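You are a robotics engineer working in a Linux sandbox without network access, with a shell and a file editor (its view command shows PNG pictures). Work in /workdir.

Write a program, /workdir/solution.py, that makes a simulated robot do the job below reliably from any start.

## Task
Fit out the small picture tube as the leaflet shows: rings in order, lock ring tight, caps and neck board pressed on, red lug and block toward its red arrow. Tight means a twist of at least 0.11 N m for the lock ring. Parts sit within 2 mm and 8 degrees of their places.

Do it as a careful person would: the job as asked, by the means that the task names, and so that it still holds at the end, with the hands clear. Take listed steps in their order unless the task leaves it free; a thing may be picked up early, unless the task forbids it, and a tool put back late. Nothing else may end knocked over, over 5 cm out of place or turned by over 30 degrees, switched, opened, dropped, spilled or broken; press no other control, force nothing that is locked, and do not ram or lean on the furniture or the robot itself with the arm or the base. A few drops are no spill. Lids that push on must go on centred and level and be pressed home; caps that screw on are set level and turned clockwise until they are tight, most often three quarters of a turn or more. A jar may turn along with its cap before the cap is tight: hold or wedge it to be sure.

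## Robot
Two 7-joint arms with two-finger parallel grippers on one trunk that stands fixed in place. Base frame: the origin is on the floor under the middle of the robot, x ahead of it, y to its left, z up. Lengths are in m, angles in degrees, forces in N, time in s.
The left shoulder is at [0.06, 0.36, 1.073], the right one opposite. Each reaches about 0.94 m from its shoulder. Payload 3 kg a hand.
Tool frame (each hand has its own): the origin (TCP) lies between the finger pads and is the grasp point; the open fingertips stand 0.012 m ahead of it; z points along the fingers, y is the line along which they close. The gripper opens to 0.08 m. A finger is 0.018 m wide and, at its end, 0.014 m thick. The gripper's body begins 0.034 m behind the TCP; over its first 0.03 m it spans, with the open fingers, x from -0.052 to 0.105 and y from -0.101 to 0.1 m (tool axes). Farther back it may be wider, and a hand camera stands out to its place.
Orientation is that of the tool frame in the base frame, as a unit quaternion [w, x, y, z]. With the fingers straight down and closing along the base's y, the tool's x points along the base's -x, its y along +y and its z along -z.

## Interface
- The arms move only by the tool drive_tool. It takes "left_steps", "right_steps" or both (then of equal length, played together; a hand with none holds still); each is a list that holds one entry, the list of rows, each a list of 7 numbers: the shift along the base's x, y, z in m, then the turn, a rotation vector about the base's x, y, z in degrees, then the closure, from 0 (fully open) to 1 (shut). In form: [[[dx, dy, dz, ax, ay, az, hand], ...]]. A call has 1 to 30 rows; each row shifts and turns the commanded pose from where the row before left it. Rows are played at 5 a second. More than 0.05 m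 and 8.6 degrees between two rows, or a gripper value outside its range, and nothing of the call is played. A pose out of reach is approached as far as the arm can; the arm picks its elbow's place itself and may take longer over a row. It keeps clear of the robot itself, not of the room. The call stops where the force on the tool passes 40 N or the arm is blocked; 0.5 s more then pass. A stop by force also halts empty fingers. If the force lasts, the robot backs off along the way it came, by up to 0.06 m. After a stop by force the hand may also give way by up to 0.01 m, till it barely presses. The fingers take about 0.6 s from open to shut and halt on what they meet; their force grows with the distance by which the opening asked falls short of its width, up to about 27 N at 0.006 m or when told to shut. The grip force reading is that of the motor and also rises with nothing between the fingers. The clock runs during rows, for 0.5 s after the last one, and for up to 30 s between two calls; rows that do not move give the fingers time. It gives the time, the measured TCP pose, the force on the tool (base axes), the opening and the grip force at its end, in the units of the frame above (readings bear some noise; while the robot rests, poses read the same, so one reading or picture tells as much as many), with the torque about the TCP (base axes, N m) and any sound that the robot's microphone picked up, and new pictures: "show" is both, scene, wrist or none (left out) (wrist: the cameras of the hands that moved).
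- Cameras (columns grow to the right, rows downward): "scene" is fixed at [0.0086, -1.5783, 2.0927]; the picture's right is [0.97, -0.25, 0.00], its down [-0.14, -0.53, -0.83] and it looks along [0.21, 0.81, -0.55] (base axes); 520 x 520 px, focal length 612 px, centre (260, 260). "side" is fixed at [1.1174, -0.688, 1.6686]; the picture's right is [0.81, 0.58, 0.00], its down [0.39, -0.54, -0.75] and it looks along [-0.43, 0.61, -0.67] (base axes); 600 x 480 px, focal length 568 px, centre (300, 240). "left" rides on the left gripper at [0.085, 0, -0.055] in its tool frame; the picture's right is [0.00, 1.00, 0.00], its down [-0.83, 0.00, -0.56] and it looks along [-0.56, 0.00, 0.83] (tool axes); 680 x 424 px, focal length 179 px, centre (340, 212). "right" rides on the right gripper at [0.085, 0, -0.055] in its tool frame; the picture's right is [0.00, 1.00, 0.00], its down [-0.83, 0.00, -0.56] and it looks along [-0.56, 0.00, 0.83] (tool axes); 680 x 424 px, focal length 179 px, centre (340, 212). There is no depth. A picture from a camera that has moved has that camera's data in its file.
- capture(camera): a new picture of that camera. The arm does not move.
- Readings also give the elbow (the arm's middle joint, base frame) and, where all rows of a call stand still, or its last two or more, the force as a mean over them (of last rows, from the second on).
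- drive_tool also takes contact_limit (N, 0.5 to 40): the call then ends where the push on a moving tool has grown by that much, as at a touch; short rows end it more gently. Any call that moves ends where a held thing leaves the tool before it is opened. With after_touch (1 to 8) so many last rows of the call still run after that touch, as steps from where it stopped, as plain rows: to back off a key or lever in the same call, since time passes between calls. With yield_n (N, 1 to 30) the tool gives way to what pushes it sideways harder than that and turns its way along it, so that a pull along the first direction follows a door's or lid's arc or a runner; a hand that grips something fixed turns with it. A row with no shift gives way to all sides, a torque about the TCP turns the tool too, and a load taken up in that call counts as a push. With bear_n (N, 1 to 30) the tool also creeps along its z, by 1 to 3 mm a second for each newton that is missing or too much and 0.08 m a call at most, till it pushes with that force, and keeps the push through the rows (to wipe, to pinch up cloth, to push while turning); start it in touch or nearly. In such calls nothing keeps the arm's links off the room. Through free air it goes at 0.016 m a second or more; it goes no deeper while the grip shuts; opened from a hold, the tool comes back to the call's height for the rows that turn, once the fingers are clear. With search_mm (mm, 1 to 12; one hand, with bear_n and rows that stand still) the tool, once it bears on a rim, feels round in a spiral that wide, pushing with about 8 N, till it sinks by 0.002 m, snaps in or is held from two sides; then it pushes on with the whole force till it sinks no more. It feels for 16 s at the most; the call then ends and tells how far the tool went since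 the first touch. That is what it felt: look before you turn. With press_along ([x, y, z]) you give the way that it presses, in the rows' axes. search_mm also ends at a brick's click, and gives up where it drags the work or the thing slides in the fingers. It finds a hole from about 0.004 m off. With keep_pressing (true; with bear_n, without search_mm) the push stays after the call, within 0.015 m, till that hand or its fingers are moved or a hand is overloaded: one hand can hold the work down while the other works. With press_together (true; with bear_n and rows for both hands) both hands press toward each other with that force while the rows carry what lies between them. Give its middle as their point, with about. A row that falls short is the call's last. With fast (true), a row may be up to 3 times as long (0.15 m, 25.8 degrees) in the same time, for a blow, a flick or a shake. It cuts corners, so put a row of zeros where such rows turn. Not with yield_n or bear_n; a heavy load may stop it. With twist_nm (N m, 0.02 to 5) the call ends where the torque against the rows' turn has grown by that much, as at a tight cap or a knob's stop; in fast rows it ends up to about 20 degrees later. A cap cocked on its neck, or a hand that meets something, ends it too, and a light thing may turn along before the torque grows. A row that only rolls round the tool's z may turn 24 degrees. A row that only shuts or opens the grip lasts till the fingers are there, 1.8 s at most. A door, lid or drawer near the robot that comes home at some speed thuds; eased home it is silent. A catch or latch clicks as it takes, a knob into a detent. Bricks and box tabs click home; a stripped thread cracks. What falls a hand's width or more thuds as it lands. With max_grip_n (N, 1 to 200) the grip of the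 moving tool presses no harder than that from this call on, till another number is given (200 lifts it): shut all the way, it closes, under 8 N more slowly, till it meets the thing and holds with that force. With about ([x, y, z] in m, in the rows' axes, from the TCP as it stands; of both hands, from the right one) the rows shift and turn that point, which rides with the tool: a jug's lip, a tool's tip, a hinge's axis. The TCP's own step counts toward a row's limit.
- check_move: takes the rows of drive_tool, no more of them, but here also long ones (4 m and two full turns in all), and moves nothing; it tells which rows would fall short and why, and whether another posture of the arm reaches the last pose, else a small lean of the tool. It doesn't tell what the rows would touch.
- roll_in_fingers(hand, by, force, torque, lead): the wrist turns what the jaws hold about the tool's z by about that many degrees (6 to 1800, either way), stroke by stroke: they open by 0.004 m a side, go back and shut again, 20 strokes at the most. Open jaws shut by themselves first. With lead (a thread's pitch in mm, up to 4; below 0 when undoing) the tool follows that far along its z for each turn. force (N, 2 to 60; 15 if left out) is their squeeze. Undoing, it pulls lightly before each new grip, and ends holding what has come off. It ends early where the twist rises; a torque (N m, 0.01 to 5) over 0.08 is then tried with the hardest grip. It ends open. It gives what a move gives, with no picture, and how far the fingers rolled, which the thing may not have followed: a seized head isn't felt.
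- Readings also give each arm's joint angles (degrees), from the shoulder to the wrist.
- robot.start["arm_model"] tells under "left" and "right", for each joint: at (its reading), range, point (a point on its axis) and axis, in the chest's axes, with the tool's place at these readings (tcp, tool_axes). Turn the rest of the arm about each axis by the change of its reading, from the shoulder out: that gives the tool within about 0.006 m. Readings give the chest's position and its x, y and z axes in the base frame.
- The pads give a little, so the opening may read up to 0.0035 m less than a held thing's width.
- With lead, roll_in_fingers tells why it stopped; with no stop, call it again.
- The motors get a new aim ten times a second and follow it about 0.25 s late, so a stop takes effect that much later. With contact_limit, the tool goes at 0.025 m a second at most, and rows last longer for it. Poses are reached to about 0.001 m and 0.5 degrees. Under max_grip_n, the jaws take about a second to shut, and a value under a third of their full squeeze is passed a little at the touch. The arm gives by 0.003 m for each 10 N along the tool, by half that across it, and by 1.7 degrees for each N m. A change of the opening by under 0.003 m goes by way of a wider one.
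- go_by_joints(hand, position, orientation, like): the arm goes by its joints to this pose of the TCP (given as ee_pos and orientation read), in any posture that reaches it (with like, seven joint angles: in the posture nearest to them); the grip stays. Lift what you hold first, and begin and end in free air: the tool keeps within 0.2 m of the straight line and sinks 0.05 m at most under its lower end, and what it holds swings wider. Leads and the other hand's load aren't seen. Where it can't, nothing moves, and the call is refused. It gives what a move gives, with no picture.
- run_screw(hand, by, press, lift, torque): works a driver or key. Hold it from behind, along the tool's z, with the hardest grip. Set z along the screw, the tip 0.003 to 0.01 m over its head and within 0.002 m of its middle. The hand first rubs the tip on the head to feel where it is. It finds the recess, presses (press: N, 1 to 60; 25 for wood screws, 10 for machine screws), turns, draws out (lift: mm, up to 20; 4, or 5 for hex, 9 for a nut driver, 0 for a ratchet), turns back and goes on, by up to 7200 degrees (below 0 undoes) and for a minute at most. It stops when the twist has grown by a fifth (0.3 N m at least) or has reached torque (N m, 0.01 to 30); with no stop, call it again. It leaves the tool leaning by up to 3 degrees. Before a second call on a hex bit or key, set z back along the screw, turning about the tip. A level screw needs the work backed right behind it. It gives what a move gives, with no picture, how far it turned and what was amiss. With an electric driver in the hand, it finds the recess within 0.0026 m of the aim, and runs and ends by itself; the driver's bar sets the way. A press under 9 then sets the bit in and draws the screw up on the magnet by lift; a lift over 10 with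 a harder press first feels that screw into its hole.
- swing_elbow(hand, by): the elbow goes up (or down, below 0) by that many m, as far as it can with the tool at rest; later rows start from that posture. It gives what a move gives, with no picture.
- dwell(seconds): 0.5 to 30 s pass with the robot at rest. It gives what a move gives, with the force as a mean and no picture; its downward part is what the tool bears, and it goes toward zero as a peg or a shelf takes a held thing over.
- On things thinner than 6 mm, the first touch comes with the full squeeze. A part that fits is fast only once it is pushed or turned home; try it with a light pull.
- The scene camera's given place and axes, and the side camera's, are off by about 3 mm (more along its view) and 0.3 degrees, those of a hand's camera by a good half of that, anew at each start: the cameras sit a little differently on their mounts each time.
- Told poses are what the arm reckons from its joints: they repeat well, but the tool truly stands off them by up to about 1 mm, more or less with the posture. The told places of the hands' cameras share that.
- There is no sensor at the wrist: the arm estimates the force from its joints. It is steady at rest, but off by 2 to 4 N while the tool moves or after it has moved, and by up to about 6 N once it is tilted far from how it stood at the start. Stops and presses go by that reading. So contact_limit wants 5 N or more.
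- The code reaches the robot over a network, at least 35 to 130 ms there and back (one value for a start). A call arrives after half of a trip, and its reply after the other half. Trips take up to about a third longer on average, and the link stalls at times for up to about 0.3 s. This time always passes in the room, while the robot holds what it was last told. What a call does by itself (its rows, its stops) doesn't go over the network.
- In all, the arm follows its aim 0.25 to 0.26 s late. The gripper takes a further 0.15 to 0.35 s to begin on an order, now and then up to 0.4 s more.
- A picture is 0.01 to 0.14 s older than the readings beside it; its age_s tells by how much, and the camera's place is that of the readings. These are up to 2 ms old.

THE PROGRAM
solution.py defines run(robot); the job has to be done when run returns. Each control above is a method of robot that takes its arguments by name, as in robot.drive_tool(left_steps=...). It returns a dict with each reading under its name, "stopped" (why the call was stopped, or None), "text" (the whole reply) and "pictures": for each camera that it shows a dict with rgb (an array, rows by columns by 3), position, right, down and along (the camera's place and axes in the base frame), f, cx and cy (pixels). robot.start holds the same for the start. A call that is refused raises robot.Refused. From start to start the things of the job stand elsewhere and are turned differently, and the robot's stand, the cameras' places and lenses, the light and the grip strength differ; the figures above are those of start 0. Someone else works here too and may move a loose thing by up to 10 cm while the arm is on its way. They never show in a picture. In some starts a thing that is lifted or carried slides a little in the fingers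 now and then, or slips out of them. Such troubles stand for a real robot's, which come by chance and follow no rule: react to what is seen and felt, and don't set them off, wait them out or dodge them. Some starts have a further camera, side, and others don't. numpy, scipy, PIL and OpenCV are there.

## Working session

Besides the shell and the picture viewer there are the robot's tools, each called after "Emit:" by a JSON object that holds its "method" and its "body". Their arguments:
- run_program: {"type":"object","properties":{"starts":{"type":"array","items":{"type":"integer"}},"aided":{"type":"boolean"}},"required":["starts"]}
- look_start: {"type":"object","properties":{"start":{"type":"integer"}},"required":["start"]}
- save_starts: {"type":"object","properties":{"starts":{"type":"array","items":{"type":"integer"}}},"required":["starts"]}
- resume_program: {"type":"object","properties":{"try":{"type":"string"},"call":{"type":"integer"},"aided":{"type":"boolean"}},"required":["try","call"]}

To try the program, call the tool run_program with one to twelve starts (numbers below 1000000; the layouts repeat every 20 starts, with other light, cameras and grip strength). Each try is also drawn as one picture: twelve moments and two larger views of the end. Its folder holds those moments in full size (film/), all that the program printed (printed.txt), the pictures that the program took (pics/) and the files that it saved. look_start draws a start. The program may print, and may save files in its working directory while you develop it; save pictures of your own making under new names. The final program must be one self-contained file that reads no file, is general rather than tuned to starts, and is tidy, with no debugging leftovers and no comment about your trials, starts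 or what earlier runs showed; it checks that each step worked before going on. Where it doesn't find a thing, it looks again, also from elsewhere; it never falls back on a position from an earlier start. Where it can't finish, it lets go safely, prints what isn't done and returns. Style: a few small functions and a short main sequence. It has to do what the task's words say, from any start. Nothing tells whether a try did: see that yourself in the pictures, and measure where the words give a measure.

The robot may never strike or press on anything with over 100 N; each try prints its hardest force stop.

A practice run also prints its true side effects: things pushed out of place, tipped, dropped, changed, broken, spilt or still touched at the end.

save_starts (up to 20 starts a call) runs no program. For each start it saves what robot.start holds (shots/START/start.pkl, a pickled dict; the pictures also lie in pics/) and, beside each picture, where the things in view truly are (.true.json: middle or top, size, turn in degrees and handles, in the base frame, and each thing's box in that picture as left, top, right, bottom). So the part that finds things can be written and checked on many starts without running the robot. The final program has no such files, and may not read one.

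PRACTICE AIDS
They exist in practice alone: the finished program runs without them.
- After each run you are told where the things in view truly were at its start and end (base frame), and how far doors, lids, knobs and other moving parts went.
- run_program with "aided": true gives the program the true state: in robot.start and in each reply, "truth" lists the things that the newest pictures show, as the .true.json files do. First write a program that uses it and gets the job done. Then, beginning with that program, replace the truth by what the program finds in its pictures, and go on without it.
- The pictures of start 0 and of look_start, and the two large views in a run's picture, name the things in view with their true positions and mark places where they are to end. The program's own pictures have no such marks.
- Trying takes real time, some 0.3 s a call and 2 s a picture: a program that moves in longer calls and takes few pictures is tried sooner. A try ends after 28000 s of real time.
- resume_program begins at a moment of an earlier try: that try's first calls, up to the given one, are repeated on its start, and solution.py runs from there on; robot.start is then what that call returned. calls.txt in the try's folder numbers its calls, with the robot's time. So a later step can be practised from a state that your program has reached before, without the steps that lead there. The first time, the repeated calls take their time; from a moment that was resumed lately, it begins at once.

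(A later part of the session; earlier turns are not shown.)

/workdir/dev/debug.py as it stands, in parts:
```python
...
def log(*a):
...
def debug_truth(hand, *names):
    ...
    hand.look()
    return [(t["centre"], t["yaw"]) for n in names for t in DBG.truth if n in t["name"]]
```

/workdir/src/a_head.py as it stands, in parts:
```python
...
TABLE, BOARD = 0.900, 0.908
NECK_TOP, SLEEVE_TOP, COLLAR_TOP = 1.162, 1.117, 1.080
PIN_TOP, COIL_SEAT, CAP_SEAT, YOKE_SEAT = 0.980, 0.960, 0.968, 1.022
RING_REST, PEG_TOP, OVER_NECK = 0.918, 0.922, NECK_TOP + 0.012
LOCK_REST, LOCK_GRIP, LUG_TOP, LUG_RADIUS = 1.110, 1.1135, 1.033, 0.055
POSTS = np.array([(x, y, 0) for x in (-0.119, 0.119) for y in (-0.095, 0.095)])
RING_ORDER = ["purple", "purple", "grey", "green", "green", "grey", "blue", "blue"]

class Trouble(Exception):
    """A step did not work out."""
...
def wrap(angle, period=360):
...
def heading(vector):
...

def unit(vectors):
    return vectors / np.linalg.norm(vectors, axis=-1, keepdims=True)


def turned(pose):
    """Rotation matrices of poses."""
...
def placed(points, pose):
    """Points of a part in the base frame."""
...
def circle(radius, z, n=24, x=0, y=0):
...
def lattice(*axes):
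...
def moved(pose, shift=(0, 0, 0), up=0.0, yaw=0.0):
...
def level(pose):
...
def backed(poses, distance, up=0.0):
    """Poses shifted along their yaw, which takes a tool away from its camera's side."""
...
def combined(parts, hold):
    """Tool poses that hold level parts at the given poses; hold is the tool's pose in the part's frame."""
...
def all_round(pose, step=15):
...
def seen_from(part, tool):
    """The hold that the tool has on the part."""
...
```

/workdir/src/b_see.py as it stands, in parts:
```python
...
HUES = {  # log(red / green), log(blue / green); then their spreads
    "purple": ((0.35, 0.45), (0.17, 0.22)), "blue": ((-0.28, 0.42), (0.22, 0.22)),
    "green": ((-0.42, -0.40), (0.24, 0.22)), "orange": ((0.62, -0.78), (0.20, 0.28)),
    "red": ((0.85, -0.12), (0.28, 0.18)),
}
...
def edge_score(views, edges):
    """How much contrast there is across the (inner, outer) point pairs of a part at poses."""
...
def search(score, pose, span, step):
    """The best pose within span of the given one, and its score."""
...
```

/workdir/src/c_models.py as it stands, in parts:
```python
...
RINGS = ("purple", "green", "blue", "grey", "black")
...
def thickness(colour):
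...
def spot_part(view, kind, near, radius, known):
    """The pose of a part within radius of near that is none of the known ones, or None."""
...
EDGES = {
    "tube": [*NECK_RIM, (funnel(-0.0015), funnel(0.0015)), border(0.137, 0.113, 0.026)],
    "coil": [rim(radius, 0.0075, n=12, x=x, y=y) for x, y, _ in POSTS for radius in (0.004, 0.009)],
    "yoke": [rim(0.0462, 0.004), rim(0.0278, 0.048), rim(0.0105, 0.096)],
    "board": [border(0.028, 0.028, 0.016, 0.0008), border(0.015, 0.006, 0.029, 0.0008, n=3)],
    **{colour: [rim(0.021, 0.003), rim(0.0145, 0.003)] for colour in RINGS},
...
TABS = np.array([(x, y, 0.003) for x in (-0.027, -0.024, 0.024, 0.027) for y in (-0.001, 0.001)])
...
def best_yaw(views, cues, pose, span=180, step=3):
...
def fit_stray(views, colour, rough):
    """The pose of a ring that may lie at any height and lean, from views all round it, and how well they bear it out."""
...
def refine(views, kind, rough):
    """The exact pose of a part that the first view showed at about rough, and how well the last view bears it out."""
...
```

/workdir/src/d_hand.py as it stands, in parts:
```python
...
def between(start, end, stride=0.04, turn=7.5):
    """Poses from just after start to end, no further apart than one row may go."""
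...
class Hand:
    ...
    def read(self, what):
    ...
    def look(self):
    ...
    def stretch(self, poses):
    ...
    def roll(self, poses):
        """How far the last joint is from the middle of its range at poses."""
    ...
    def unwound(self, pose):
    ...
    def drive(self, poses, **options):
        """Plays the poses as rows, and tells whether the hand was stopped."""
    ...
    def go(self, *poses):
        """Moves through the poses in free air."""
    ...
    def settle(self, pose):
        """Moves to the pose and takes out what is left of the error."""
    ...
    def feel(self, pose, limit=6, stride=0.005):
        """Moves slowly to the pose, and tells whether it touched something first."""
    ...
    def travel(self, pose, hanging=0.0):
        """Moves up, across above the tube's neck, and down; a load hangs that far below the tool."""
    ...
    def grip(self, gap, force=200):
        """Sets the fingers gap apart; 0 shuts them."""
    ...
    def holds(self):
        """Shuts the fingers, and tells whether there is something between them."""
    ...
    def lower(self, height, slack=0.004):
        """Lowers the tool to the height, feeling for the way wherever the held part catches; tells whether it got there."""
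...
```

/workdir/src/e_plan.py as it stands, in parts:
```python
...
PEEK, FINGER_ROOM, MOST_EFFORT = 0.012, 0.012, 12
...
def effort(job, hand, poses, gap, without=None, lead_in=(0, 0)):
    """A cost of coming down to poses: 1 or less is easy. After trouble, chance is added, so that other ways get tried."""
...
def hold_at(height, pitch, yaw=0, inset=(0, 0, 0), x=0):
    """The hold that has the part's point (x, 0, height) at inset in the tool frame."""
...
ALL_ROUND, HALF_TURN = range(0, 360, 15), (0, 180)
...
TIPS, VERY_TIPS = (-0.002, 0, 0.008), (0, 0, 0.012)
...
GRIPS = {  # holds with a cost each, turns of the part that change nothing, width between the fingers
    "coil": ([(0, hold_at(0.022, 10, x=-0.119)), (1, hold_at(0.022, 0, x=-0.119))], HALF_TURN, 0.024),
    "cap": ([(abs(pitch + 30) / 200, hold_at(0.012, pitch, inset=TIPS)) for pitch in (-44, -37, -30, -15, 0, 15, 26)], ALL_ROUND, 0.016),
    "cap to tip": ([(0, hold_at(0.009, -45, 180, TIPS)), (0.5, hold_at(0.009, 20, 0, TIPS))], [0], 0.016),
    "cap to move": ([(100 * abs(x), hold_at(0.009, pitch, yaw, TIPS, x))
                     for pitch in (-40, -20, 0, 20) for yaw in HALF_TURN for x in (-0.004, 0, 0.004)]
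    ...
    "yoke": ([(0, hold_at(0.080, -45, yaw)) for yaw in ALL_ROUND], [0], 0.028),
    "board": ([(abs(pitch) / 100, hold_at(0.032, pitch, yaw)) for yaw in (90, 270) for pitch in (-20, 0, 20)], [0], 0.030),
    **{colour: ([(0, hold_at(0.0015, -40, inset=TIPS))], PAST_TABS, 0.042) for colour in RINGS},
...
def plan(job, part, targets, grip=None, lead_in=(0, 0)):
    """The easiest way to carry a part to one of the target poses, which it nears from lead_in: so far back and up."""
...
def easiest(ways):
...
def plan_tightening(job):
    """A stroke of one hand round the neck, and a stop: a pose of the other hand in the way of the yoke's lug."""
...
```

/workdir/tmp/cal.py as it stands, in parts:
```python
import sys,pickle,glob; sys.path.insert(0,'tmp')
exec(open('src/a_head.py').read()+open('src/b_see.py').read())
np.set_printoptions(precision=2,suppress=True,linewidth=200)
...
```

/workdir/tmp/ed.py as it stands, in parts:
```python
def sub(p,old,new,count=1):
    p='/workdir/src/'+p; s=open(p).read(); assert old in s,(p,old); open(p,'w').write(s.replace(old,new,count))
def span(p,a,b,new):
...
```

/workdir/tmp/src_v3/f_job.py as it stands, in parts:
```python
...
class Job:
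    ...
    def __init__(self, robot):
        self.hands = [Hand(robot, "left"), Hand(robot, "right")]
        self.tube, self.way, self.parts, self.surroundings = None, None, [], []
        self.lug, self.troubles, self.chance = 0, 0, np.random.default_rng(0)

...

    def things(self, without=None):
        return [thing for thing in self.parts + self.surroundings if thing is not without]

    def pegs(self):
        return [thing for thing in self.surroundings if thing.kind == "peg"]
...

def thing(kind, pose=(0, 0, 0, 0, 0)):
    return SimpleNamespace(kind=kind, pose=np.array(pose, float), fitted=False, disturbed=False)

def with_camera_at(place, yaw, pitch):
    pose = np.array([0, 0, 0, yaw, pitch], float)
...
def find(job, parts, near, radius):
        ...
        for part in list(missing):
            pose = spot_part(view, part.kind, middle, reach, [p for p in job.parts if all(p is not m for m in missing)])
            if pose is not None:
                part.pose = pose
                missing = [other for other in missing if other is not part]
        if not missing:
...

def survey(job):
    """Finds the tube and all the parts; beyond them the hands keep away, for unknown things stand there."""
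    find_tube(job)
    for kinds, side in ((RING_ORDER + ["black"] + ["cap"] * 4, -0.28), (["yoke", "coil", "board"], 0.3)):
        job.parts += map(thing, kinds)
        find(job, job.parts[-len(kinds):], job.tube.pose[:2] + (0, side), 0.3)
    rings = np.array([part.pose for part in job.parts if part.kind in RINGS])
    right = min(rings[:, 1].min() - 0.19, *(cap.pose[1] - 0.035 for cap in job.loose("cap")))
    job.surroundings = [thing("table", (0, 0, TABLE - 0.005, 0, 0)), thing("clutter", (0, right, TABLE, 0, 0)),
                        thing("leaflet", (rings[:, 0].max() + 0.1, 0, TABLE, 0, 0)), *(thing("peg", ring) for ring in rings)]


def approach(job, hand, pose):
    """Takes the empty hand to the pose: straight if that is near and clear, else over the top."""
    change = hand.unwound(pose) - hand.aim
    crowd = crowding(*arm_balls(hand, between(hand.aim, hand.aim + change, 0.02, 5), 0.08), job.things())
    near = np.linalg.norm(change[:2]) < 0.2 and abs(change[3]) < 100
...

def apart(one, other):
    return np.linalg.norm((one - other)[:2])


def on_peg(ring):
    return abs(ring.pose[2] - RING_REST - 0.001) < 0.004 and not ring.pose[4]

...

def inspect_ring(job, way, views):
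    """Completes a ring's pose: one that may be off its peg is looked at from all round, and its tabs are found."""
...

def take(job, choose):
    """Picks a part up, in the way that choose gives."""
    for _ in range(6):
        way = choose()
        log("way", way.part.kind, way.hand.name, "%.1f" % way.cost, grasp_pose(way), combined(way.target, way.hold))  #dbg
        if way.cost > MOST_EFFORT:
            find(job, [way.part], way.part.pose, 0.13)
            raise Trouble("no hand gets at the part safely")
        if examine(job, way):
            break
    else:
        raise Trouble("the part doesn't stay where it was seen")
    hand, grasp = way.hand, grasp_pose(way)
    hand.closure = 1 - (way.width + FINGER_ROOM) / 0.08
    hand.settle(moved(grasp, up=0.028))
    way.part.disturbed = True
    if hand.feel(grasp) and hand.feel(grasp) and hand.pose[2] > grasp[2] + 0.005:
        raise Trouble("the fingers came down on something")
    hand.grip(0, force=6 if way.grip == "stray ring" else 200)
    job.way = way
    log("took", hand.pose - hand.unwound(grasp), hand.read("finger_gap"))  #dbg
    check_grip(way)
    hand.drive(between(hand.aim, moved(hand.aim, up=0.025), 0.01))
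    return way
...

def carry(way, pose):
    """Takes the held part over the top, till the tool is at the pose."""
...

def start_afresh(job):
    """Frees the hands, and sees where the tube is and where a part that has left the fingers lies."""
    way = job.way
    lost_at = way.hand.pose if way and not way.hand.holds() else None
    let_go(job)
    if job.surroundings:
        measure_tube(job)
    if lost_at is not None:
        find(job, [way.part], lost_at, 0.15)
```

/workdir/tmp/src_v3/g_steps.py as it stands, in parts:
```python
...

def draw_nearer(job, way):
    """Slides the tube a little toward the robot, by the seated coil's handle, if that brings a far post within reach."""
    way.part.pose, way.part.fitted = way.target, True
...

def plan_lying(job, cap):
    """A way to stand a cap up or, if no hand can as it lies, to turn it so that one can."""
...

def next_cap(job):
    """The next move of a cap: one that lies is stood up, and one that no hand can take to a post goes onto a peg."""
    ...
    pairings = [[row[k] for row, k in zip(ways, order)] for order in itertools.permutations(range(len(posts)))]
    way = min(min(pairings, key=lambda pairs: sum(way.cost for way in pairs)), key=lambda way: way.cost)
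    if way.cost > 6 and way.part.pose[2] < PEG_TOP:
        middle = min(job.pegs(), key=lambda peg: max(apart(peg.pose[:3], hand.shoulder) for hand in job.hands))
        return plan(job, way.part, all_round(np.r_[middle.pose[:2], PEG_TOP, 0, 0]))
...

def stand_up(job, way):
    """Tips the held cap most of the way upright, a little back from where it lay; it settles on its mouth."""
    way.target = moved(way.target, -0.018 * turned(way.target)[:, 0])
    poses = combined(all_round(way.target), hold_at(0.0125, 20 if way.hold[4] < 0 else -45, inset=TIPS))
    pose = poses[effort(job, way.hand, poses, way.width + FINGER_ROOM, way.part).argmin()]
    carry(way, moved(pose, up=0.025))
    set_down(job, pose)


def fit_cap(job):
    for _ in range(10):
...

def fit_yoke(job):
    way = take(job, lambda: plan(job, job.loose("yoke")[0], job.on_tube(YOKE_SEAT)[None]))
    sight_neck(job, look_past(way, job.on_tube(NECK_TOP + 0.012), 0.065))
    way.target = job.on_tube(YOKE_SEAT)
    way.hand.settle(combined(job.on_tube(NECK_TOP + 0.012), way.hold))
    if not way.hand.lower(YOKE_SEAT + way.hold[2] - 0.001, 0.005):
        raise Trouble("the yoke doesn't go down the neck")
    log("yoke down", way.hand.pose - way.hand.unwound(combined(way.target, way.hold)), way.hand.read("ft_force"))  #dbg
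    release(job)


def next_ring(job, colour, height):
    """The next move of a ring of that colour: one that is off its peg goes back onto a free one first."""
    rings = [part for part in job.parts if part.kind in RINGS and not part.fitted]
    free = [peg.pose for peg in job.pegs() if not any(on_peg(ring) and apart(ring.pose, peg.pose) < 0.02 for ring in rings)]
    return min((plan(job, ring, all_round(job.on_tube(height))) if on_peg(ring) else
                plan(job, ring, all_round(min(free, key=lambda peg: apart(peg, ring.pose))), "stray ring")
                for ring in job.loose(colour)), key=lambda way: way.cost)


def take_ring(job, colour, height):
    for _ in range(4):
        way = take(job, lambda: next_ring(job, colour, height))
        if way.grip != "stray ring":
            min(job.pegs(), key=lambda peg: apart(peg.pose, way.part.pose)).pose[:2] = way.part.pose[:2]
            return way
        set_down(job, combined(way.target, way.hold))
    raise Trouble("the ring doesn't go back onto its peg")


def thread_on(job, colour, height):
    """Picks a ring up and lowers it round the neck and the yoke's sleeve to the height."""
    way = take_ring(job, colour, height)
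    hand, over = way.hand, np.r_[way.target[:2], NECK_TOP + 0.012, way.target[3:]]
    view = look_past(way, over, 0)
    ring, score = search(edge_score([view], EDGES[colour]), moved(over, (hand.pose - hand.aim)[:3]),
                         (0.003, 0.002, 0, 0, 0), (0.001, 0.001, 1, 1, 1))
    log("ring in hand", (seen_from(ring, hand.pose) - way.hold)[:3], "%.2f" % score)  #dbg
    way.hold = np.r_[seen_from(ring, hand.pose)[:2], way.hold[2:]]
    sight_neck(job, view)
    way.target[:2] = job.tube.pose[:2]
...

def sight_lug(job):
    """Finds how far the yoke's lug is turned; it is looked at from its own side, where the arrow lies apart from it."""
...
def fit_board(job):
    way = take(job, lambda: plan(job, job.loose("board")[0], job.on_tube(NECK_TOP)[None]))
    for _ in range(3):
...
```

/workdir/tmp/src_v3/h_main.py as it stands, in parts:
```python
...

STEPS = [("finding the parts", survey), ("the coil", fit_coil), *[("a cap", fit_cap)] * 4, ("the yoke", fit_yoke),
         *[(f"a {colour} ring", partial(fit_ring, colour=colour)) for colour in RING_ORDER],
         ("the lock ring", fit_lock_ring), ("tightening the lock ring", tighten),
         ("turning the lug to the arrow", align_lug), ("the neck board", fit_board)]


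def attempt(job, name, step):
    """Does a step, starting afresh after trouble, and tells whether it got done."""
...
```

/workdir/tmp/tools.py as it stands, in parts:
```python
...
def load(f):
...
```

```bash
cd /workdir; python3 - <<'E'
exec(open('/workdir/tmp/ed.py').read())
sub('a_head.py','''RING_ORDER = ["purple", "purple", "grey", "green", "green", "grey", "blue", "blue"]''','''RING_ORDER = ["purple", "purple", "grey", "green", "green", "grey", "blue", "blue", "black"]''')
p='f_job.py'
sub(p,'''        self.tube, self.way, self.parts, self.surroundings = None, None, [], []
''','''        self.tube, self.tray, self.way, self.parts, self.surroundings = None, None, None, [], []
''')
span(p,'    def things(self','    def pegs','''    def rings(self, fitted=False):
        return [part for part in self.parts if part.kind in RINGS and part.fitted == fitted]

    def things(self, without=None):
        """What the hands have to keep clear of."""
        left_out = [without, *self.rings(fitted=True)]
        return [thing for thing in self.parts + self.surroundings if thing not in left_out]

''')
span(p,'def thing(kind','def with_camera_at','''class Thing:
    """Something on the table, and the way in which it was last picked up."""

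    def __init__(self, kind, pose=(0, 0, 0, 0, 0)):
        self.kind, self.pose, self.way, self.fitted, self.disturbed = kind, np.array(pose, float), None, False, False


''')
s=open('/workdir/src/'+p).read()
s=s.replace('thing("','Thing("').replace('map(thing,','map(Thing,')
s=s.replace('[p for p in job.parts if all(p is not m for m in missing)]','[other for other in job.parts if other not in missing]')
s=s.replace('missing = [other for other in missing if other is not part]','missing.remove(part)')
open('/workdir/src/'+p,'w').write(s)
span(p,'def survey','def approach','''def survey(job):
    """Finds the tube and all the parts; beyond them the hands keep away, for unknown things stand there."""
    find_tube(job)
    for kinds, side in ((RING_ORDER + ["cap"] * 4, -0.28), (["yoke", "coil", "board"], 0.3)):
        job.parts += map(Thing, kinds)
        find(job, job.parts[-len(kinds):], job.tube.pose[:2] + (0, side), 0.3)
    rings = np.array([ring.pose for ring in job.rings()])
    rows = [wrap(heading(one - other), 90) for one, other in itertools.combinations(rings, 2) if apart(one, other) < 0.08]
    job.tray = Thing("tray", (*np.median(rings[:, :2], 0), BOARD - 0.005, np.median(rows), 0))
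    right = min(rings[:, 1].min() - 0.19, *(cap.pose[1] - 0.035 for cap in job.loose("cap")))
    job.surroundings = [Thing("table", (0, 0, TABLE - 0.005, 0, 0)), job.tray, *(Thing("peg", ring) for ring in rings),
                        Thing("clutter", (0, right, TABLE, 0, 0)), Thing("leaflet", (rings[:, 0].max() + 0.1, 0, TABLE, 0, 0))]
    log("tray", job.tray.pose)  #dbg


''')
sub(p,'''def apart(one, other):
    return np.linalg.norm((one - other)[:2])


''','')
sub('a_head.py','def unit(vectors)','''def apart(one, other):
    return np.linalg.norm(one[:2] - other[:2])


def unit(vectors)''')
sub(p,'RING_REST - 0.001) < 0.004','RING_REST) < 0.005')
span(p,'def inspect_ring','def take(','''def inspect_ring(job, way, views, score):
    """Completes a ring's pose: one that may be off its peg is looked at from all round, and the tabs nearby are found."""
    ring = way.part
    ring.disturbed |= score < 0.3 or not on_peg(ring) or min(apart(peg.pose, ring.pose) for peg in job.pegs()) > 0.008
    if ring.disturbed:
        views = [look_from(job, way, [place]) for place in circle(0.06, ring.pose[2] + 0.15, 3, *ring.pose[:2])]
        ring.pose, score = fit_stray(views, ring.kind, ring.pose)
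    if on_peg(ring):
        ring.pose[2] = RING_REST
    for other in job.rings() if ring.disturbed else [ring]:
        if other.kind in HUES and not other.pose[4] and apart(other.pose, ring.pose) < 0.07:
            other.pose, _ = best_yaw(views, [(other.kind, TABS, TABS[:, [1, 0, 2]])], other.pose, 90)
    return score


VIEWPOINTS = {"coil": circle(0.05, 0.3, 6), "yoke": circle(0.05, 0.25, 6), "cap": lattice((-0.03, 0.03), (-0.08, 0.08), [0.17])}


def examine(job, way):
    """Looks at the part from above and from just over the grasp, and tells whether it is there."""
    hand, part, grasp = way.hand, way.part, grasp_pose(way)
    places = placed(VIEWPOINTS.get(part.kind, circle(0.05, 0.19, 6)), np.r_[part.pose[:3], grasp[3], 0])
    views = [look_from(job, way, places)]
    rough = spot_part(views[0], part.kind, part.pose, 0.025, [other for other in job.parts if other is not part])
    if rough is None:
        return False
    approach(job, hand, moved(grasp, up=0.04))
    views.append(hand.look())
    yaw = rough[3] if part.kind in ("coil", "board") else part.pose[3]
    part.pose, score = refine(views, part.kind, np.array([*rough[:3], yaw, 0]))
    if part.kind in RINGS:
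        score = inspect_ring(job, way, views, score)
    return score > (0.35 if part.kind == "cap" else 0.2)


def lies_as_before(part, before):
    """Writes the part's pose in the form that is nearest to the earlier one, and tells whether the two agree."""
    is_round = part.kind in ("cap", "grey", "black") and part.pose[4] in (0, 180)
    turn = wrap(part.pose[3] - before[3], 1 if is_round else 360 if part.kind in ("yoke", "board") else 180)
    leaning = part.kind in RINGS and part.pose[4] != 0
    if leaning:
        part.pose[4] *= np.cos(np.radians(part.pose[3] - before[3] - turn))
    part.pose[3] = before[3] + turn
    return np.all(abs(part.pose - before) < (0.015, 0.015, 0.005 if part.kind in RINGS else 0.009, 30 if leaning else 15, 10))


def settle_on_way(job, choose):
    """The way that choose gives, once its part has been seen to lie as that way assumes."""
    for _ in range(6):
        way = choose()
        part, before = way.part, way.part.pose
        log("way", part.kind, way.grip, way.hand.name, "%.1f" % way.cost, grasp_pose(way), combined(way.target, way.hold))  #dbg
        if way.cost > MOST_EFFORT:
            find(job, [part], part.pose, 0.13)
            raise Trouble("no hand gets at the part safely")
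        if not examine(job, way):
            find(job, [part], part.pose, 0.13)
        elif lies_as_before(part, before):
            return way
        elif part.kind == "cap" and part.pose[4] == 90:
            face_mouth(job, way)
    raise Trouble("the part doesn't stay where it was seen")


''')
span(p,'def take(','def carry(','''def take(job, choose):
    """Picks a part up, in the way that choose gives."""
    way = settle_on_way(job, choose)
    hand, grasp = way.hand, grasp_pose(way)
    hand.closure = 1 - (way.width + FINGER_ROOM) / 0.08
    hand.settle(moved(grasp, up=0.028))
    way.part.disturbed = True
    if hand.feel(grasp) and hand.feel(grasp) and hand.pose[2] > grasp[2] + 0.005:
        raise Trouble("the fingers came down on something")
    hand.grip(0, force=6 if way.grip and way.part.kind in RINGS else 200)
    job.way = way.part.way = way
    log("took", hand.pose - hand.unwound(grasp), hand.read("finger_gap"))  #dbg
    check_grip(way)
    hand.drive(between(hand.aim, moved(hand.aim, up=0.025), 0.01))
    return way


def check_grip(way):
    if not min(way.width - 0.006, 0.036) < way.hand.read("finger_gap") < way.width + 0.003:
        raise Trouble("the part isn't in the fingers as it should be")


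''')
span(p,'def start_afresh',None,'''def start_afresh(job):
    """Frees the hands, and sees where the tube is and where a part that has left the fingers lies."""
    way = job.way
    for ring in job.rings():
        ring.disturbed |= any(apart(hand.pose, ring.pose) < 0.15 for hand in job.hands)
    lost_at = way.hand.pose if way and not way.hand.holds() else None
    if lost_at is not None and way.part.kind in RINGS and apart(lost_at, job.tube.pose) < 0.012:
        release(job)
        lost_at = None
    let_go(job)
    if job.surroundings:
        measure_tube(job)
    if lost_at is not None:
        find(job, [way.part], lost_at, 0.15)
''')

p='g_steps.py'
span(p,'def plan_lying','def next_cap','''def clear_places(job, cap):
    """Poses where a cap can be set down on the bare strip of the rings' tray."""
    places = [np.r_[place[:2], BOARD, 0, 0] for place in placed(lattice((-0.07, -0.01, 0.05), [-0.13], [0]), job.tray.pose)]
    return [place for place in places if all(apart(place, part.pose) > 0.035 for part in job.parts if part is not cap)]


def easiest_places(job, cap, hands, holds):
    """The poses that the holds get at most easily, on the clear places or else where the cap is, and their cost."""
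    poses = np.vstack([all_round(place) for place in [level(cap.pose), *clear_places(job, cap)]])
    costs = np.min([effort(job, hand, combined(poses, hold), 0.028, cap) for hand in hands for hold in holds], 0)
    costs[:len(ALL_ROUND)] += 3
    return poses[costs < costs.min() + 0.5], costs.min()


def plan_lying(job, cap):
    """A way to stand a cap up or, if that is hard as it lies, to lay it so that it is easy."""
    way = plan(job, cap, level(cap.pose)[None], "cap to tip")
    poses, cost = easiest_places(job, cap, job.hands, [hold for _, hold in GRIPS["cap to tip"][0]])
    return plan(job, cap, poses, "cap to move") if way.cost > 2 * cost + 1.5 else way


''')
span(p,'def stand_up','def fit_cap','''def stand_up(job, way):
    """Tips the held cap most of the way upright and lets it go; it settles on its mouth."""
    hold = hold_at(0.0125, 20 if way.hold[4] < 0 else -45, inset=TIPS)
    poses, _ = easiest_places(job, way.part, [way.hand], [hold])
    way.target = min(poses, key=lambda pose: abs(way.hand.roll(combined(pose, hold)) - way.hand.roll(way.hand.aim)))
    carry(way, moved(combined(way.target, hold), up=0.025))
    set_down(job, combined(way.target, hold))


''')
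sub(p,'''    way = min(min(pairings, key=lambda pairs: sum(way.cost for way in pairs)), key=lambda way: way.cost)''','''    way = easiest(min(pairings, key=lambda pairs: sum(way.cost for way in pairs)))''')
sub(p,'max(apart(peg.pose[:3], hand.shoulder)','max(apart(peg.pose, hand.shoulder)')
span(p,'def fit_yoke','def sight_lug','''def fit_yoke(job):
    way = take(job, lambda: plan(job, job.loose("yoke")[0], job.on_tube(YOKE_SEAT)[None], lead_in=(0.065, OVER_NECK - YOKE_SEAT)))
    sight_neck(job, look_past(way, job.on_tube(OVER_NECK), 0.065))
    way.target = job.on_tube(YOKE_SEAT)
    way.hand.settle(combined(job.on_tube(OVER_NECK), way.hold))
    if not way.hand.lower(YOKE_SEAT + way.hold[2] - 0.001, 0.005):
        raise Trouble("the yoke doesn't go down the neck")
    log("yoke down", way.hand.pose - way.hand.unwound(combined(way.target, way.hold)), way.hand.read("ft_force"))  #dbg
    release(job)


def ways_for_ring(job, ring, height):
    """Ways to bring a ring to the neck or, if it is off its peg, back onto a free one first."""
    if on_peg(ring):
        return [plan(job, ring, all_round(job.on_tube(height)), lead_in=(0, OVER_NECK - height))]
    free = [peg.pose for peg in job.pegs() if all(apart(other.pose, peg.pose) > 0.03 for other in job.rings() if other is not ring)]
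    peg = min(free, key=lambda peg: apart(peg, ring.pose), default=None)
    if peg is None:
        raise Trouble("no peg is free")
    return [plan(job, ring, all_round(peg), grip) for grip in ("stray ring", "stray ring by its tabs")]


def take_ring(job, colour, height):
    for _ in range(4):
        way = take(job, lambda: easiest([way for ring in job.loose(colour) for way in ways_for_ring(job, ring, height)]))
        if not way.grip:
            min(job.pegs(), key=lambda peg: apart(peg.pose, way.part.pose)).pose[:2] = way.part.pose[:2]
            return way
        set_down(job, combined(way.target, way.hold))
    raise Trouble("the ring doesn't go back onto its peg")


def thread_on(job, colour, height):
    """Picks a ring up and lets it go round the neck and the yoke's sleeve, at the height."""
    way = take_ring(job, colour, height)
    hand, over = way.hand, np.r_[way.target[:2], OVER_NECK, way.target[3:]]
    view = look_past(way, over, 0)
    ring, score = search(edge_score([view], EDGES[colour]), moved(over, (hand.pose - combined(over, way.hold))[:3]),
                         (0.003, 0.002, 0, 0, 0), (0.001, 0.001, 1, 1, 1))
    log("ring in hand", (seen_from(ring, hand.pose) - way.hold)[:3], "%.2f" % score)  #dbg
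    way.hold = np.r_[seen_from(ring, hand.pose)[:2], way.hold[2:]]
    sight_neck(job, view)
    way.target[:2] = job.tube.pose[:2]
    hand.settle(combined(np.r_[way.target[:2], over[2:]], way.hold))
    if not hand.lower(height + way.hold[2], SLEEVE_TOP - 0.003 - height):
        raise Trouble("the ring doesn't go onto the sleeve")
    log("ring down", hand.pose - hand.unwound(combined(way.target, way.hold)), hand.read("ft_force"))  #dbg
    release(job)


def tamp(job, way, seat):
    """Feels with the fingertips how far over its seat a ring on the neck lies."""
    hand, pose = way.hand, combined(np.r_[job.tube.pose[:2], seat, way.target[3:]], way.hold)
    pose[2] = seat + thickness(way.part.kind) + 0.015
    if apart(hand.aim, pose) > 0.02:
        hand.closure = 0
        hand.travel(moved(pose, up=0.045))
        hand.settle(moved(pose, up=0.045))
    hand.grip(0.034)
    hand.feel(moved(pose, up=-0.002), 6, 0.003)
    log("tamped", hand.pose[2] - pose[2], hand.read("ft_force"))  #dbg
    return hand.pose[2] - pose[2]


def ease_down(way, caught_at, height):
    """Takes hold of a ring that is caught on the sleeve, and lowers it to the height."""
    hand = way.hand
    hand.go(moved(hand.aim, up=0.005))
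    hand.grip(0.07)
    hand.feel(np.r_[hand.aim[:2], caught_at + way.hold[2], hand.aim[3:]])
    if hand.holds():
        hand.lower(height + way.hold[2], 0.002)
    hand.grip(0.07)
    hand.go(moved(hand.aim, up=0.025))


def fit_ring(job, place):
    """Puts on the ring that has that place in the order, and makes sure that it lies on the stack."""
    colour = RING_ORDER[place]
    seat = LOCK_REST if colour == "black" else COLLAR_TOP + place * thickness(colour)
    height = np.clip(seat + 0.009, 1.103, LOCK_REST)
    if len(job.rings(fitted=True)) == place:
        thread_on(job, colour, height)
    for _ in range(3):
        excess = tamp(job, job.last_way, seat)
        if excess < 0.005:
            return
        ease_down(job.last_way, seat + excess, height)
    raise Trouble("the ring is stuck on the sleeve")


''')
sub(p,'''plan(job, job.loose("board")[0], job.on_tube(NECK_TOP)[None]))''','''plan(job, job.loose("board")[0], job.on_tube(NECK_TOP)[None], lead_in=(0.055, 0.05)))''')
sub('f_job.py','job.way = way.part.way = way','job.way = job.last_way = way')
sub('f_job.py','''    """Something on the table, and the way in which it was last picked up."""''','''    """Something on the table."""''')
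sub('f_job.py','self.kind, self.pose, self.way, self.fitted, self.disturbed = kind, np.array(pose, float), None, False, False','self.kind, self.pose, self.fitted, self.disturbed = kind, np.array(pose, float), False, False')
sub('f_job.py','''        self.tube, self.tray, self.way, self.parts, self.surroundings = None, None, None, [], []
''','''        self.tube, self.tray, self.parts, self.surroundings = None, None, [], []
        self.way, self.last_way = None, None
''')
span('h_main.py','STEPS =','def attempt','''STEPS = [("finding the parts", survey), ("the coil", fit_coil), *[("a cap", fit_cap)] * 4, ("the yoke", fit_yoke),
         *[(f"a {colour} ring", partial(fit_ring, place=place)) for place, colour in enumerate(RING_ORDER)],
         ("tightening the lock ring", tighten), ("turning the lug to the arrow", align_lug), ("the neck board", fit_board)]


''')
sub('g_steps.py','''    draw_nearer(job, way)
''','''    debug_coil(way)  #dbg
    draw_nearer(job, way)
''')
E
cat >> dev/debug.py <<'E'
def debug_coil(way):
    hold = way.hold
    try: sight_coil(way)
    except Trouble as t: log("(would be trouble)", t)
    way.hold = hold
E
cat > tmp/p2.py <<'E'
exec(open('/workdir/tmp/off.py').read())
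from truth import truth
N=SimpleNamespace
def P(k,x,y,z,yaw=0): return Thing(k,(x,y,z,yaw,0))
def fake(s):
    st=pickle.load(open(f'shots/{s}/start.pkl','rb')); T=truth(s); g=lambda n:[t for t in T if n in t['name']]
    job=Job(N(start=st))
    tu=g('tube')[0]; job.tube=P('tube',*tu['centre'][:2],0.9,tu['yaw'])
    co=g('coil')[0]; a=np.radians(co['yaw']); u=np.array([np.cos(a),np.sin(a)]); c=np.array(co['centre'][:2])
    coil=P('coil',*c,0.908,co['yaw']); yk=g('yoke'); yoke=P('yoke',*(c-0.042*u),0.908,yk[0]['yaw'] if yk else co['yaw']); board=P('board',*(c+0.06*u),0.908,co['yaw'])
    rings=[P('blue',*t['centre'][:2],0.918,t['yaw']) for t in g('magnet')]+[P('grey',*t['centre'][:2],0.918) for t in g('spacer')]+[P('black',*t['centre'][:2],0.918) for t in g('lock')]; L=rings[-1].pose
    caps=[P('cap',*t['centre'][:2],round(t['centre'][2]-0.008,3)) for t in g('cap')]
    job.tray=P('tray',*np.median([r.pose[:2] for r in rings],0),0.903,rings[0].pose[3])
    for cap,t in zip(caps,g('cap')):
        if t['tilt']>45:
            d=(cap.pose-job.tray.pose)[:3]@turned(job.tray.pose)+(0.007,0.036,0)
            cap.pose[3:]=job.tray.pose[3]+(90+90*np.sign(d[0]) if abs(d[0])-0.11>abs(d[1])-0.134 else -90*np.sign(d[1])),90
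    job.parts=[job.tube,coil,yoke,board]+rings+caps
    job.surroundings=[P('table',0,0,0.895),job.tray,P('leaflet',L[0]+0.1,0,0.9),P('clutter',0,min(L[1]-0.19,min(c.pose[1] for c in caps)-0.035),0.9)]+[Thing('peg',r.pose) for r in rings]
    return job
def sh(w): return '%s%.1f p%d'%(w.hand.name[0].upper(),w.cost,w.hold[4])
def done(w,f=True): w.part.pose=w.target; w.part.fitted=f
if __name__=='__main__':
  for s in eval(sys.argv[1]):
    job=fake(s); t0=time.time()
    w=plan(job,job.loose('coil')[0],all_round(job.on_tube(COIL_SEAT),180)); out=['coil '+sh(w)]
    w.hand=N(aim=np.zeros(5),drive=lambda *a:0); there=job.tube.pose; draw_nearer(job,w); out[-1]+=' pull'*(apart(there,job.tube.pose)>0.01)
    for _ in range(14):
        if not job.loose('cap'): break
        w=next_cap(job); out.append(sh(w)+('peg' if w.target[2]==PEG_TOP else ' %s y%d'%(w.grip[7:],w.hold[3]) if w.grip else ''))
        if w.grip=='cap to tip':
            ps,c=easiest_places(job,w.part,[w.hand],[hold_at(0.0125, 20 if w.hold[4] < 0 else -45, inset=TIPS)]); w.target=ps[0]; out[-1]+=' (%.1f)'%c
        done(w,w.target[2]==CAP_SEAT)
        if w.grip=='cap to move': w.part.pose[4]=90
    w=plan(job,job.loose('yoke')[0],job.on_tube(YOKE_SEAT)[None],lead_in=(0.065,OVER_NECK-YOKE_SEAT)); out.append('yoke '+sh(w)); done(w)
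    ws=[easiest(ways_for_ring(job,r,1.103)) for r in job.rings()]
    out.append('rings '+''.join(w.hand.name[0] for w in ws)+' %.1f'%max(w.cost for w in ws))
    for r in job.rings(): r.fitted=True
    w=plan_tightening(job)
    out.append('tight %s sweep %d swing %d'%(sh(w),w.sweep,w.swing))
    w=plan(job,job.loose('board')[0],job.on_tube(NECK_TOP)[None],lead_in=(0.055,0.05)); out.append('board '+sh(w))
    print(s,job.tube.pose[[0,1,3]].round(2),' | '.join(out),'%.0fs'%(time.time()-t0),flush=True)
E
./mk.sh dev; (python3 tmp/p2.py "range(0,10)" > tmp/o1.txt 2>&1 &  python3 tmp/p2.py "range(10,20)" > tmp/o2.txt 2>&1; wait); cat tmp/o1.txt tmp/o2.txt
```

```text
1402 solution.py
Traceback (most recent call last):
  File "/workdir/tmp/p2.py", line 27, in <module>
    w.hand=N(aim=np.zeros(5),drive=lambda *a:0); there=job.tube.pose; draw_nearer(job,w); out[-1]+=' pull'*(apart(there,job.tube.pose)>0.01)
                                                                                                   ~~~~~~~^^~~~~~~~~~~~~~~~~~~~~~~~~~~~~~~~~
TypeError: can't multiply sequence by non-int of type 'numpy.bool'
Traceback (most recent call last):
  File "/workdir/tmp/p2.py", line 27, in <module>
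    w.hand=N(aim=np.zeros(5),drive=lambda *a:0); there=job.tube.pose; draw_nearer(job,w); out[-1]+=' pull'*(apart(there,job.tube.pose)>0.01)
                                                                                                   ~~~~~~~^^~~~~~~~~~~~~~~~~~~~~~~~~~~~~~~~~
TypeError: can't multiply sequence by non-int of type 'numpy.bool'
```

```bash
cd /workdir; sed -i "s/' pull'\*(apart/' pull'*bool(apart/" tmp/p2.py; (python3 tmp/p2.py "range(0,10)" > tmp/o1.txt 2>&1 &  python3 tmp/p2.py "range(10,20)" > tmp/o2.txt 2>&1; wait); cat tmp/o1.txt tmp/o2.txt
```

```text
0 [0.73 0.09 9.  ] coil L1.3 p10 pull | R0.3 p-30 | L0.4 p-30 | R0.7 p-44 | R0.8 p-37 | yoke L0.8 p-45 | rings rrrrrrrrr 1.0 | tight L8.1 p45 sweep 80 swing 0 | board L9.9 p-20 33s
1 [0.74 0.22 3.  ] coil L1.3 p10 pull | R1.1 p0 move y90 | L0.4 p-45 tip y180 (0.1) | R0.4 p-44 | L0.5 p-37 | R0.9 p-44 | L1.6 p-30 | yoke L0.8 p-45 | rings lllllllll 1.2 | tight L8.3 p45 sweep 70 swing 0 | board L2.7 p-20 39s
2 [  0.54   0.13 -85.  ] coil L1.3 p10 | R0.2 p-30 | L0.3 p-37 | R0.6 p-44 | L0.8 p-15 | yoke L0.8 p-45 | rings rllllllrr 0.8 | tight R7.6 p45 sweep 80 swing 60 | board L0.1 p0 33s
3 [  0.67   0.28 -92.  ] coil L1.3 p10 | L0.3 p-30 | R0.3 p-44 | L0.5 p15 | L0.8 p26 | yoke L0.8 p-45 | rings lllllllll 0.8 | tight L8.2 p45 sweep 80 swing 240 | board L0.3 p20 31s
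4 [  0.74   0.23 -96.  ] coil L1.3 p10 | R0.3 p-30 | L0.6 p-44 | L0.6 p-30 | R1.3 p-44 | yoke L0.8 p-45 | rings lllllllll 0.8 | tight L8.6 p45 sweep 100 swing 240 | board L0.4 p20 32s
5 [  0.73   0.23 -93.  ] coil L1.3 p10 | L0.7 p-30 | L0.8 p-15 | L0.9 p-44 | R1.0 p-30 | yoke L0.8 p-45 | rings lllllllll 1.1 | tight L8.5 p45 sweep 60 swing 240 | board L0.3 p20 31s
6 [  0.68   0.23 -95.  ] coil L1.3 p10 | R0.4 p-37 | L0.4 p-30 | R0.5 p-30 | L0.8 p26 | yoke L0.7 p-45 | rings lllllllll 0.8 | tight L8.1 p45 sweep 80 swing 230 | board L0.3 p20 32s
7 [  0.69   0.25 174.  ] coil L1.3 p10 | R0.1 p-20 move y0 | L1.4 p20 tip y0 (0.1) | L1.6 p-40 move y0 | R0.4 p-45 tip y180 (0.0) | L0.3 p-30 | L0.7 p-15 | R0.9 p-30 | L1.9 p26 | yoke L0.8 p-45 | rings lllllllll 0.8 | tight L7.9 p45 sweep 70 swing 150 | board L0.1 p0 37s
8 [  0.6    0.19 -92.  ] coil L1.3 p10 | L0.2 p-30 | R0.2 p-37 | L0.3 p-15 | L0.3 p-30 | yoke L0.7 p-45 | rings rlllllrll 0.8 | tight R7.7 p45 sweep 80 swing 70 | board L0.1 p0 34s
9 [  0.77   0.22 -89.  ] coil L1.3 p10 | L0.4 p-30 | L0.5 p-30 | R0.5 p-44 | L1.7 p-44 | yoke L0.8 p-45 | rings lllllllll 0.9 | tight L8.9 p45 sweep 80 swing 250 | board L2.4 p-20 33s
10 [  0.55   0.22 -93.  ] coil L1.3 p10 | L0.2 p-30 | L0.2 p-30 | R0.7 p-44 | R0.7 p-44 | yoke L0.8 p-45 | rings lllllllll 0.8 | tight R7.6 p45 sweep 80 swing 60 | board L0.1 p0 31s
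11 [ 0.69  0.19 87.  ] coil L1.3 p10 | L0.4 p-30 | R0.4 p-30 | R0.6 p-44 | R0.7 p-44 | yoke L0.8 p-45 | rings lllrlllrr 0.9 | tight L7.7 p45 sweep 80 swing 50 | board L0.1 p0 34s
12 [ 0.68  0.23 -8.  ] coil L1.3 p10 | R0.3 p-44 | L0.3 p-30 | R0.6 p-44 | L1.1 p26 | yoke L0.8 p-45 | rings lllllllll 0.8 | tight L8.1 p45 sweep 80 swing 0 | board L0.6 p0 34s
13 [  0.57   0.16 -87.  ] coil L1.3 p10 | R0.2 p-20 move y0 | L0.4 p-45 tip y180 (0.1) | R5.8 p-20 move y180 | R0.7 p20 tip y0 (0.0) | R0.2 p-30 | L0.2 p-30 | L0.5 p-15 | R0.8 p-15 | yoke L0.7 p-45 | rings llllrlrlr 0.8 | tight R7.6 p45 sweep 80 swing 60 | board L0.1 p0 35s
14 [  0.55   0.23 -95.  ] coil L1.3 p10 | R0.2 p-30 | L0.2 p-30 | L0.3 p-30 | L0.3 p-15 | yoke L0.8 p-45 | rings rllllllll 0.8 | tight R7.6 p45 sweep 80 swing 60 | board L0.1 p0 32s
15 [  0.71   0.13 -90.  ] coil L1.3 p10 | R0.7 p-44 | R0.9 p15 | R1.0 p-30 | L2.3 p-44 | yoke L0.8 p-45 | rings rllrlrrrr 0.9 | tight R7.9 p45 sweep 70 swing 80 | board L0.4 p20 31s
16 [  0.77   0.13 -83.  ] coil L1.3 p10 | R1.9 p-20 move y0 | L0.7 p-45 tip y180 (1.0) | R0.4 p-44 | L0.6 p-30 | R0.9 p-44 | R3.5 p-44 | yoke L0.8 p-45 | rings lrlllllrr 1.6 | tight L8.6 p45 sweep 90 swing 250 | board L0.6 p-20 34s
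17 [   0.68    0.24 -180.  ] coil L1.3 p10 | R1.3 p-20 move y0 | L1.7 p20 tip y0 (0.1) | L4.0 p-40 move y0 | R1.6 p20 tip y0 (0.0) | R0.2 p-30 | L0.3 p-30 | L0.4 p-30 | L0.9 p-15 | yoke L0.8 p-45 | rings lllllllll 0.8 | tight L7.9 p45 sweep 80 swing 150 | board L0.1 p0 35s
18 [  0.62   0.23 -86.  ] coil L1.3 p10 | L0.2 p-30 | R0.5 p-44 | R0.6 p-37 | L0.9 p-15 | yoke L0.7 p-45 | rings lllllllll 0.8 | tight R7.9 p45 sweep 70 swing 80 | board L0.1 p0 34s
19 [  0.75   0.12 -96.  ] coil L1.3 p10 | R0.2 p-30 | L0.3 p-30 | R0.5 p-30 | R0.9 p-44 | yoke L0.8 p-45 | rings rllrlllrr 1.0 | tight R8.3 p45 sweep 80 swing 70 | board L0.4 p-20 33s
```

```bash
cd /workdir; python3 - <<'E'
exec(open('/workdir/tmp/ed.py').read())
sub('e_plan.py','for pitch in (-20, 0, 20)], [0], 0.030)','for pitch in (-35, -20, 0, 20)], [0], 0.030)')
sub('g_steps.py','return poses[costs < costs.min() + 0.5], costs.min()','return poses[costs < costs.min() + 0.2], costs.min()')
E
python3 tmp/p2.py "[0,1]"; sed -i 's/(t\["centre"\], t\["yaw"\]) for n in names/(t["centre"], t["yaw"]) for n in names/' dev/debug.py; ./mk.sh dev; python3 -m pyflakes solution.py 2>&1 | head
```

```text
0 [0.73 0.09 9.  ] coil L1.3 p10 pull | R0.3 p-30 | L0.4 p-30 | R0.7 p-44 | R0.8 p-37 | yoke L0.8 p-45 | rings rrrrrrrrr 1.0 | tight L8.1 p45 sweep 80 swing 0 | board L9.9 p-20 35s
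1 [0.74 0.22 3.  ] coil L1.3 p10 pull | R1.1 p0 move y90 | L0.4 p-45 tip y180 (0.1) | R0.4 p-44 | L0.5 p-37 | R0.9 p-44 | L1.6 p-30 | yoke L0.8 p-45 | rings lllllllll 1.2 | tight L8.3 p45 sweep 70 swing 0 | board L2.7 p-20 36s
1402 solution.py
python3.13: No module named pyflakes
```

```bash
cd /workdir; cat > tmp/p4.py <<'E'
import sys; __name__='m'
exec(open('/workdir/tmp/p2.py').read())
for s in (0,1,9,16):
    job=fake(s)
    if s<2: job.move_tube(moved(job.tube.pose,(-0.035,0,0)))
    job.parts=[p for p in job.parts if p.kind in('tube','board')]
    b=job.loose('board')[0]
    for hand in job.hands:
      for yaw in (90,270,0,180):
        o=[]
        for pitch in (-35,-20,0,20,35):
            hold=hold_at(0.032,pitch,yaw)
            T=combined(job.on_tube(NECK_TOP)[None],hold)
            o.append('%d: src %.1f dst %.3f/%.3f r%d'%(pitch,min(effort(job,hand,combined(level(b.pose)[None],hold),0.042,b)[0],99),hand.stretch(moved(T,up=0.008))[0],hand.stretch(backed(T,0.055,0.05))[0],hand.roll(T)[0]))
        if hand.name=='left': print(s,hand.name,yaw,' | '.join(o))
E
python3 tmp/p4.py
```

```text
0 left 90 -35: src 14.3 dst 0.647/0.650 r167 | -20: src 0.1 dst 0.677/0.679 r167 | 0: src 0.1 dst 0.718/0.716 r167 | 20: src 0.1 dst 0.755/0.747 r167 | 35: src 0.0 dst 0.777/0.764 r167
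0 left 270 -35: src 0.2 dst 0.777/0.828 r-12 | -20: src 0.2 dst 0.755/0.804 r-12 | 0: src 0.2 dst 0.718/0.764 r-12 | 20: src 0.2 dst 0.677/0.719 r-12 | 35: src 14.4 dst 0.647/0.685 r-12
0 left 0 -35: src 0.1 dst 0.825/0.889 r77 | -20: src 0.1 dst 0.783/0.846 r77 | 0: src 0.1 dst 0.718/0.780 r77 | 20: src 0.1 dst 0.650/0.711 r77 | 35: src 0.1 dst 0.603/0.662 r77
0 left 180 -35: src 0.4 dst 0.603/0.584 r-102 | -20: src 0.4 dst 0.650/0.632 r-102 | 0: src 0.4 dst 0.718/0.699 r-102 | 20: src 0.4 dst 0.783/0.760 r-102 | 35: src 0.7 dst 0.825/0.799 r-102
1 left 90 -35: src 99.0 dst 0.656/0.675 r151 | -20: src 0.1 dst 0.674/0.690 r151 | 0: src 0.1 dst 0.696/0.707 r151 | 20: src 0.1 dst 0.713/0.717 r151 | 35: src 0.0 dst 0.721/0.720 r151
1 left 270 -35: src 1.4 dst 0.721/0.763 r-28 | -20: src 1.4 dst 0.713/0.752 r-28 | 0: src 1.4 dst 0.696/0.731 r-28 | 20: src 1.5 dst 0.674/0.703 r-28 | 35: src 99.0 dst 0.656/0.680 r-28
1 left 0 -35: src 0.1 dst 0.817/0.884 r61 | -20: src 0.1 dst 0.769/0.836 r61 | 0: src 0.1 dst 0.696/0.763 r61 | 20: src 0.1 dst 0.620/0.687 r61 | 35: src 0.1 dst 0.568/0.634 r61
1 left 180 -35: src 0.1 dst 0.568/0.543 r-118 | -20: src 0.1 dst 0.620/0.597 r-118 | 0: src 0.1 dst 0.696/0.672 r-118 | 20: src 0.1 dst 0.769/0.743 r-118 | 35: src 0.1 dst 0.817/0.788 r-118
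9 left 90 -35: src 0.1 dst 0.845/0.912 r59 | -20: src 0.1 dst 0.796/0.863 r59 | 0: src 0.1 dst 0.722/0.789 r59 | 20: src 0.0 dst 0.646/0.713 r59 | 35: src 0.0 dst 0.593/0.660 r59
9 left 270 -35: src 2.2 dst 0.593/0.566 r-120 | -20: src 2.2 dst 0.646/0.620 r-120 | 0: src 2.2 dst 0.722/0.697 r-120 | 20: src 2.2 dst 0.796/0.768 r-120 | 35: src 2.2 dst 0.845/0.815 r-120
9 left 0 -35: src 0.0 dst 0.742/0.781 r-30 | -20: src 0.1 dst 0.736/0.772 r-30 | 0: src 0.1 dst 0.722/0.754 r-30 | 20: src 0.1 dst 0.703/0.729 r-30 | 35: src 0.1 dst 0.688/0.709 r-30
9 left 180 -35: src 0.1 dst 0.688/0.707 r149 | -20: src 0.1 dst 0.703/0.720 r149 | 0: src 0.1 dst 0.722/0.734 r149 | 20: src 0.3 dst 0.736/0.741 r149 | 35: src 4.8 dst 0.742/0.742 r149
16 left 90 -35: src 71.2 dst 0.850/0.914 r72 | -20: src 0.1 dst 0.804/0.869 r72 | 0: src 0.1 dst 0.736/0.800 r72 | 20: src 0.1 dst 0.665/0.728 r72 | 35: src 0.0 dst 0.616/0.678 r72
16 left 270 -35: src 0.4 dst 0.616/0.593 r-107 | -20: src 0.4 dst 0.665/0.643 r-107 | 0: src 0.4 dst 0.736/0.714 r-107 | 20: src 0.4 dst 0.804/0.779 r-107 | 35: src 71.5 dst 0.850/0.821 r-107
16 left 0 -35: src 0.1 dst 0.784/0.831 r-17 | -20: src 0.1 dst 0.766/0.812 r-17 | 0: src 0.1 dst 0.736/0.778 r-17 | 20: src 0.1 dst 0.701/0.738 r-17 | 35: src 0.1 dst 0.675/0.708 r-17
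16 left 180 -35: src 0.2 dst 0.675/0.683 r162 | -20: src 0.2 dst 0.701/0.707 r162 | 0: src 0.2 dst 0.736/0.737 r162 | 20: src 0.2 dst 0.766/0.762 r162 | 35: src 0.2 dst 0.784/0.774 r162
```

```bash
cd /workdir; python3 - <<'E'
exec(open('/workdir/tmp/ed.py').read())
sub('e_plan.py','for pitch in (-35, -20, 0, 20)], [0], 0.030)','for pitch in (-20, 0, 20)], [0], 0.030)')
sub('g_steps.py','lead_in=(0.055, 0.05)','lead_in=(0.03, 0.03)')
E
sed -i 's/lead_in=(0.055,0.05)/lead_in=(0.03,0.03)/' tmp/p2.py; python3 tmp/p2.py "[0]"; ./mk.sh dev
cat > tmp/lint.py <<'E'
import ast,sys,builtins
src=open('/workdir/solution.py').read(); tree=ast.parse(src)
defs=set(dir(builtins)); uses={}
for n in ast.walk(tree):
    if isinstance(n,(ast.FunctionDef,ast.ClassDef)): defs.add(n.name)
    elif isinstance(n,ast.arg): defs.add(n.arg)
    elif isinstance(n,ast.Name):
        if isinstance(n.ctx,ast.Store): defs.add(n.id)
        else: uses[n.id]=uses.get(n.id,0)+1
    elif isinstance(n,ast.Attribute): uses['.'+n.attr]=1
    elif isinstance(n,(ast.Import,ast.ImportFrom)): defs|={(a.asname or a.name) for a in n.names}
    elif isinstance(n,ast.ExceptHandler) and n.name: defs.add(n.name)
print('undefined',[u for u in uses if u[0]!='.' and u not in defs])
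print('unused',[d for d in defs-set(dir(builtins)) if d not in uses and '.'+d not in uses])
print('long',[i+1 for i,l in enumerate(src.split('\n')) if len(l)>130])
E
python3 tmp/lint.py
```

```text
0 [0.73 0.09 9.  ] coil L1.3 p10 pull | R0.3 p-30 | L0.4 p-30 | R0.7 p-44 | R0.8 p-37 | yoke L0.8 p-45 | rings rrrrrrrrr 1.0 | tight L8.1 p45 sweep 80 swing 0 | board L1.4 p20 36s
1402 solution.py
undefined []
unused ['_', '__init__', 'os', 'run']
long [258, 278, 304, 305, 619, 1153, 1368, 1375, 1381, 1384, 1390]
```

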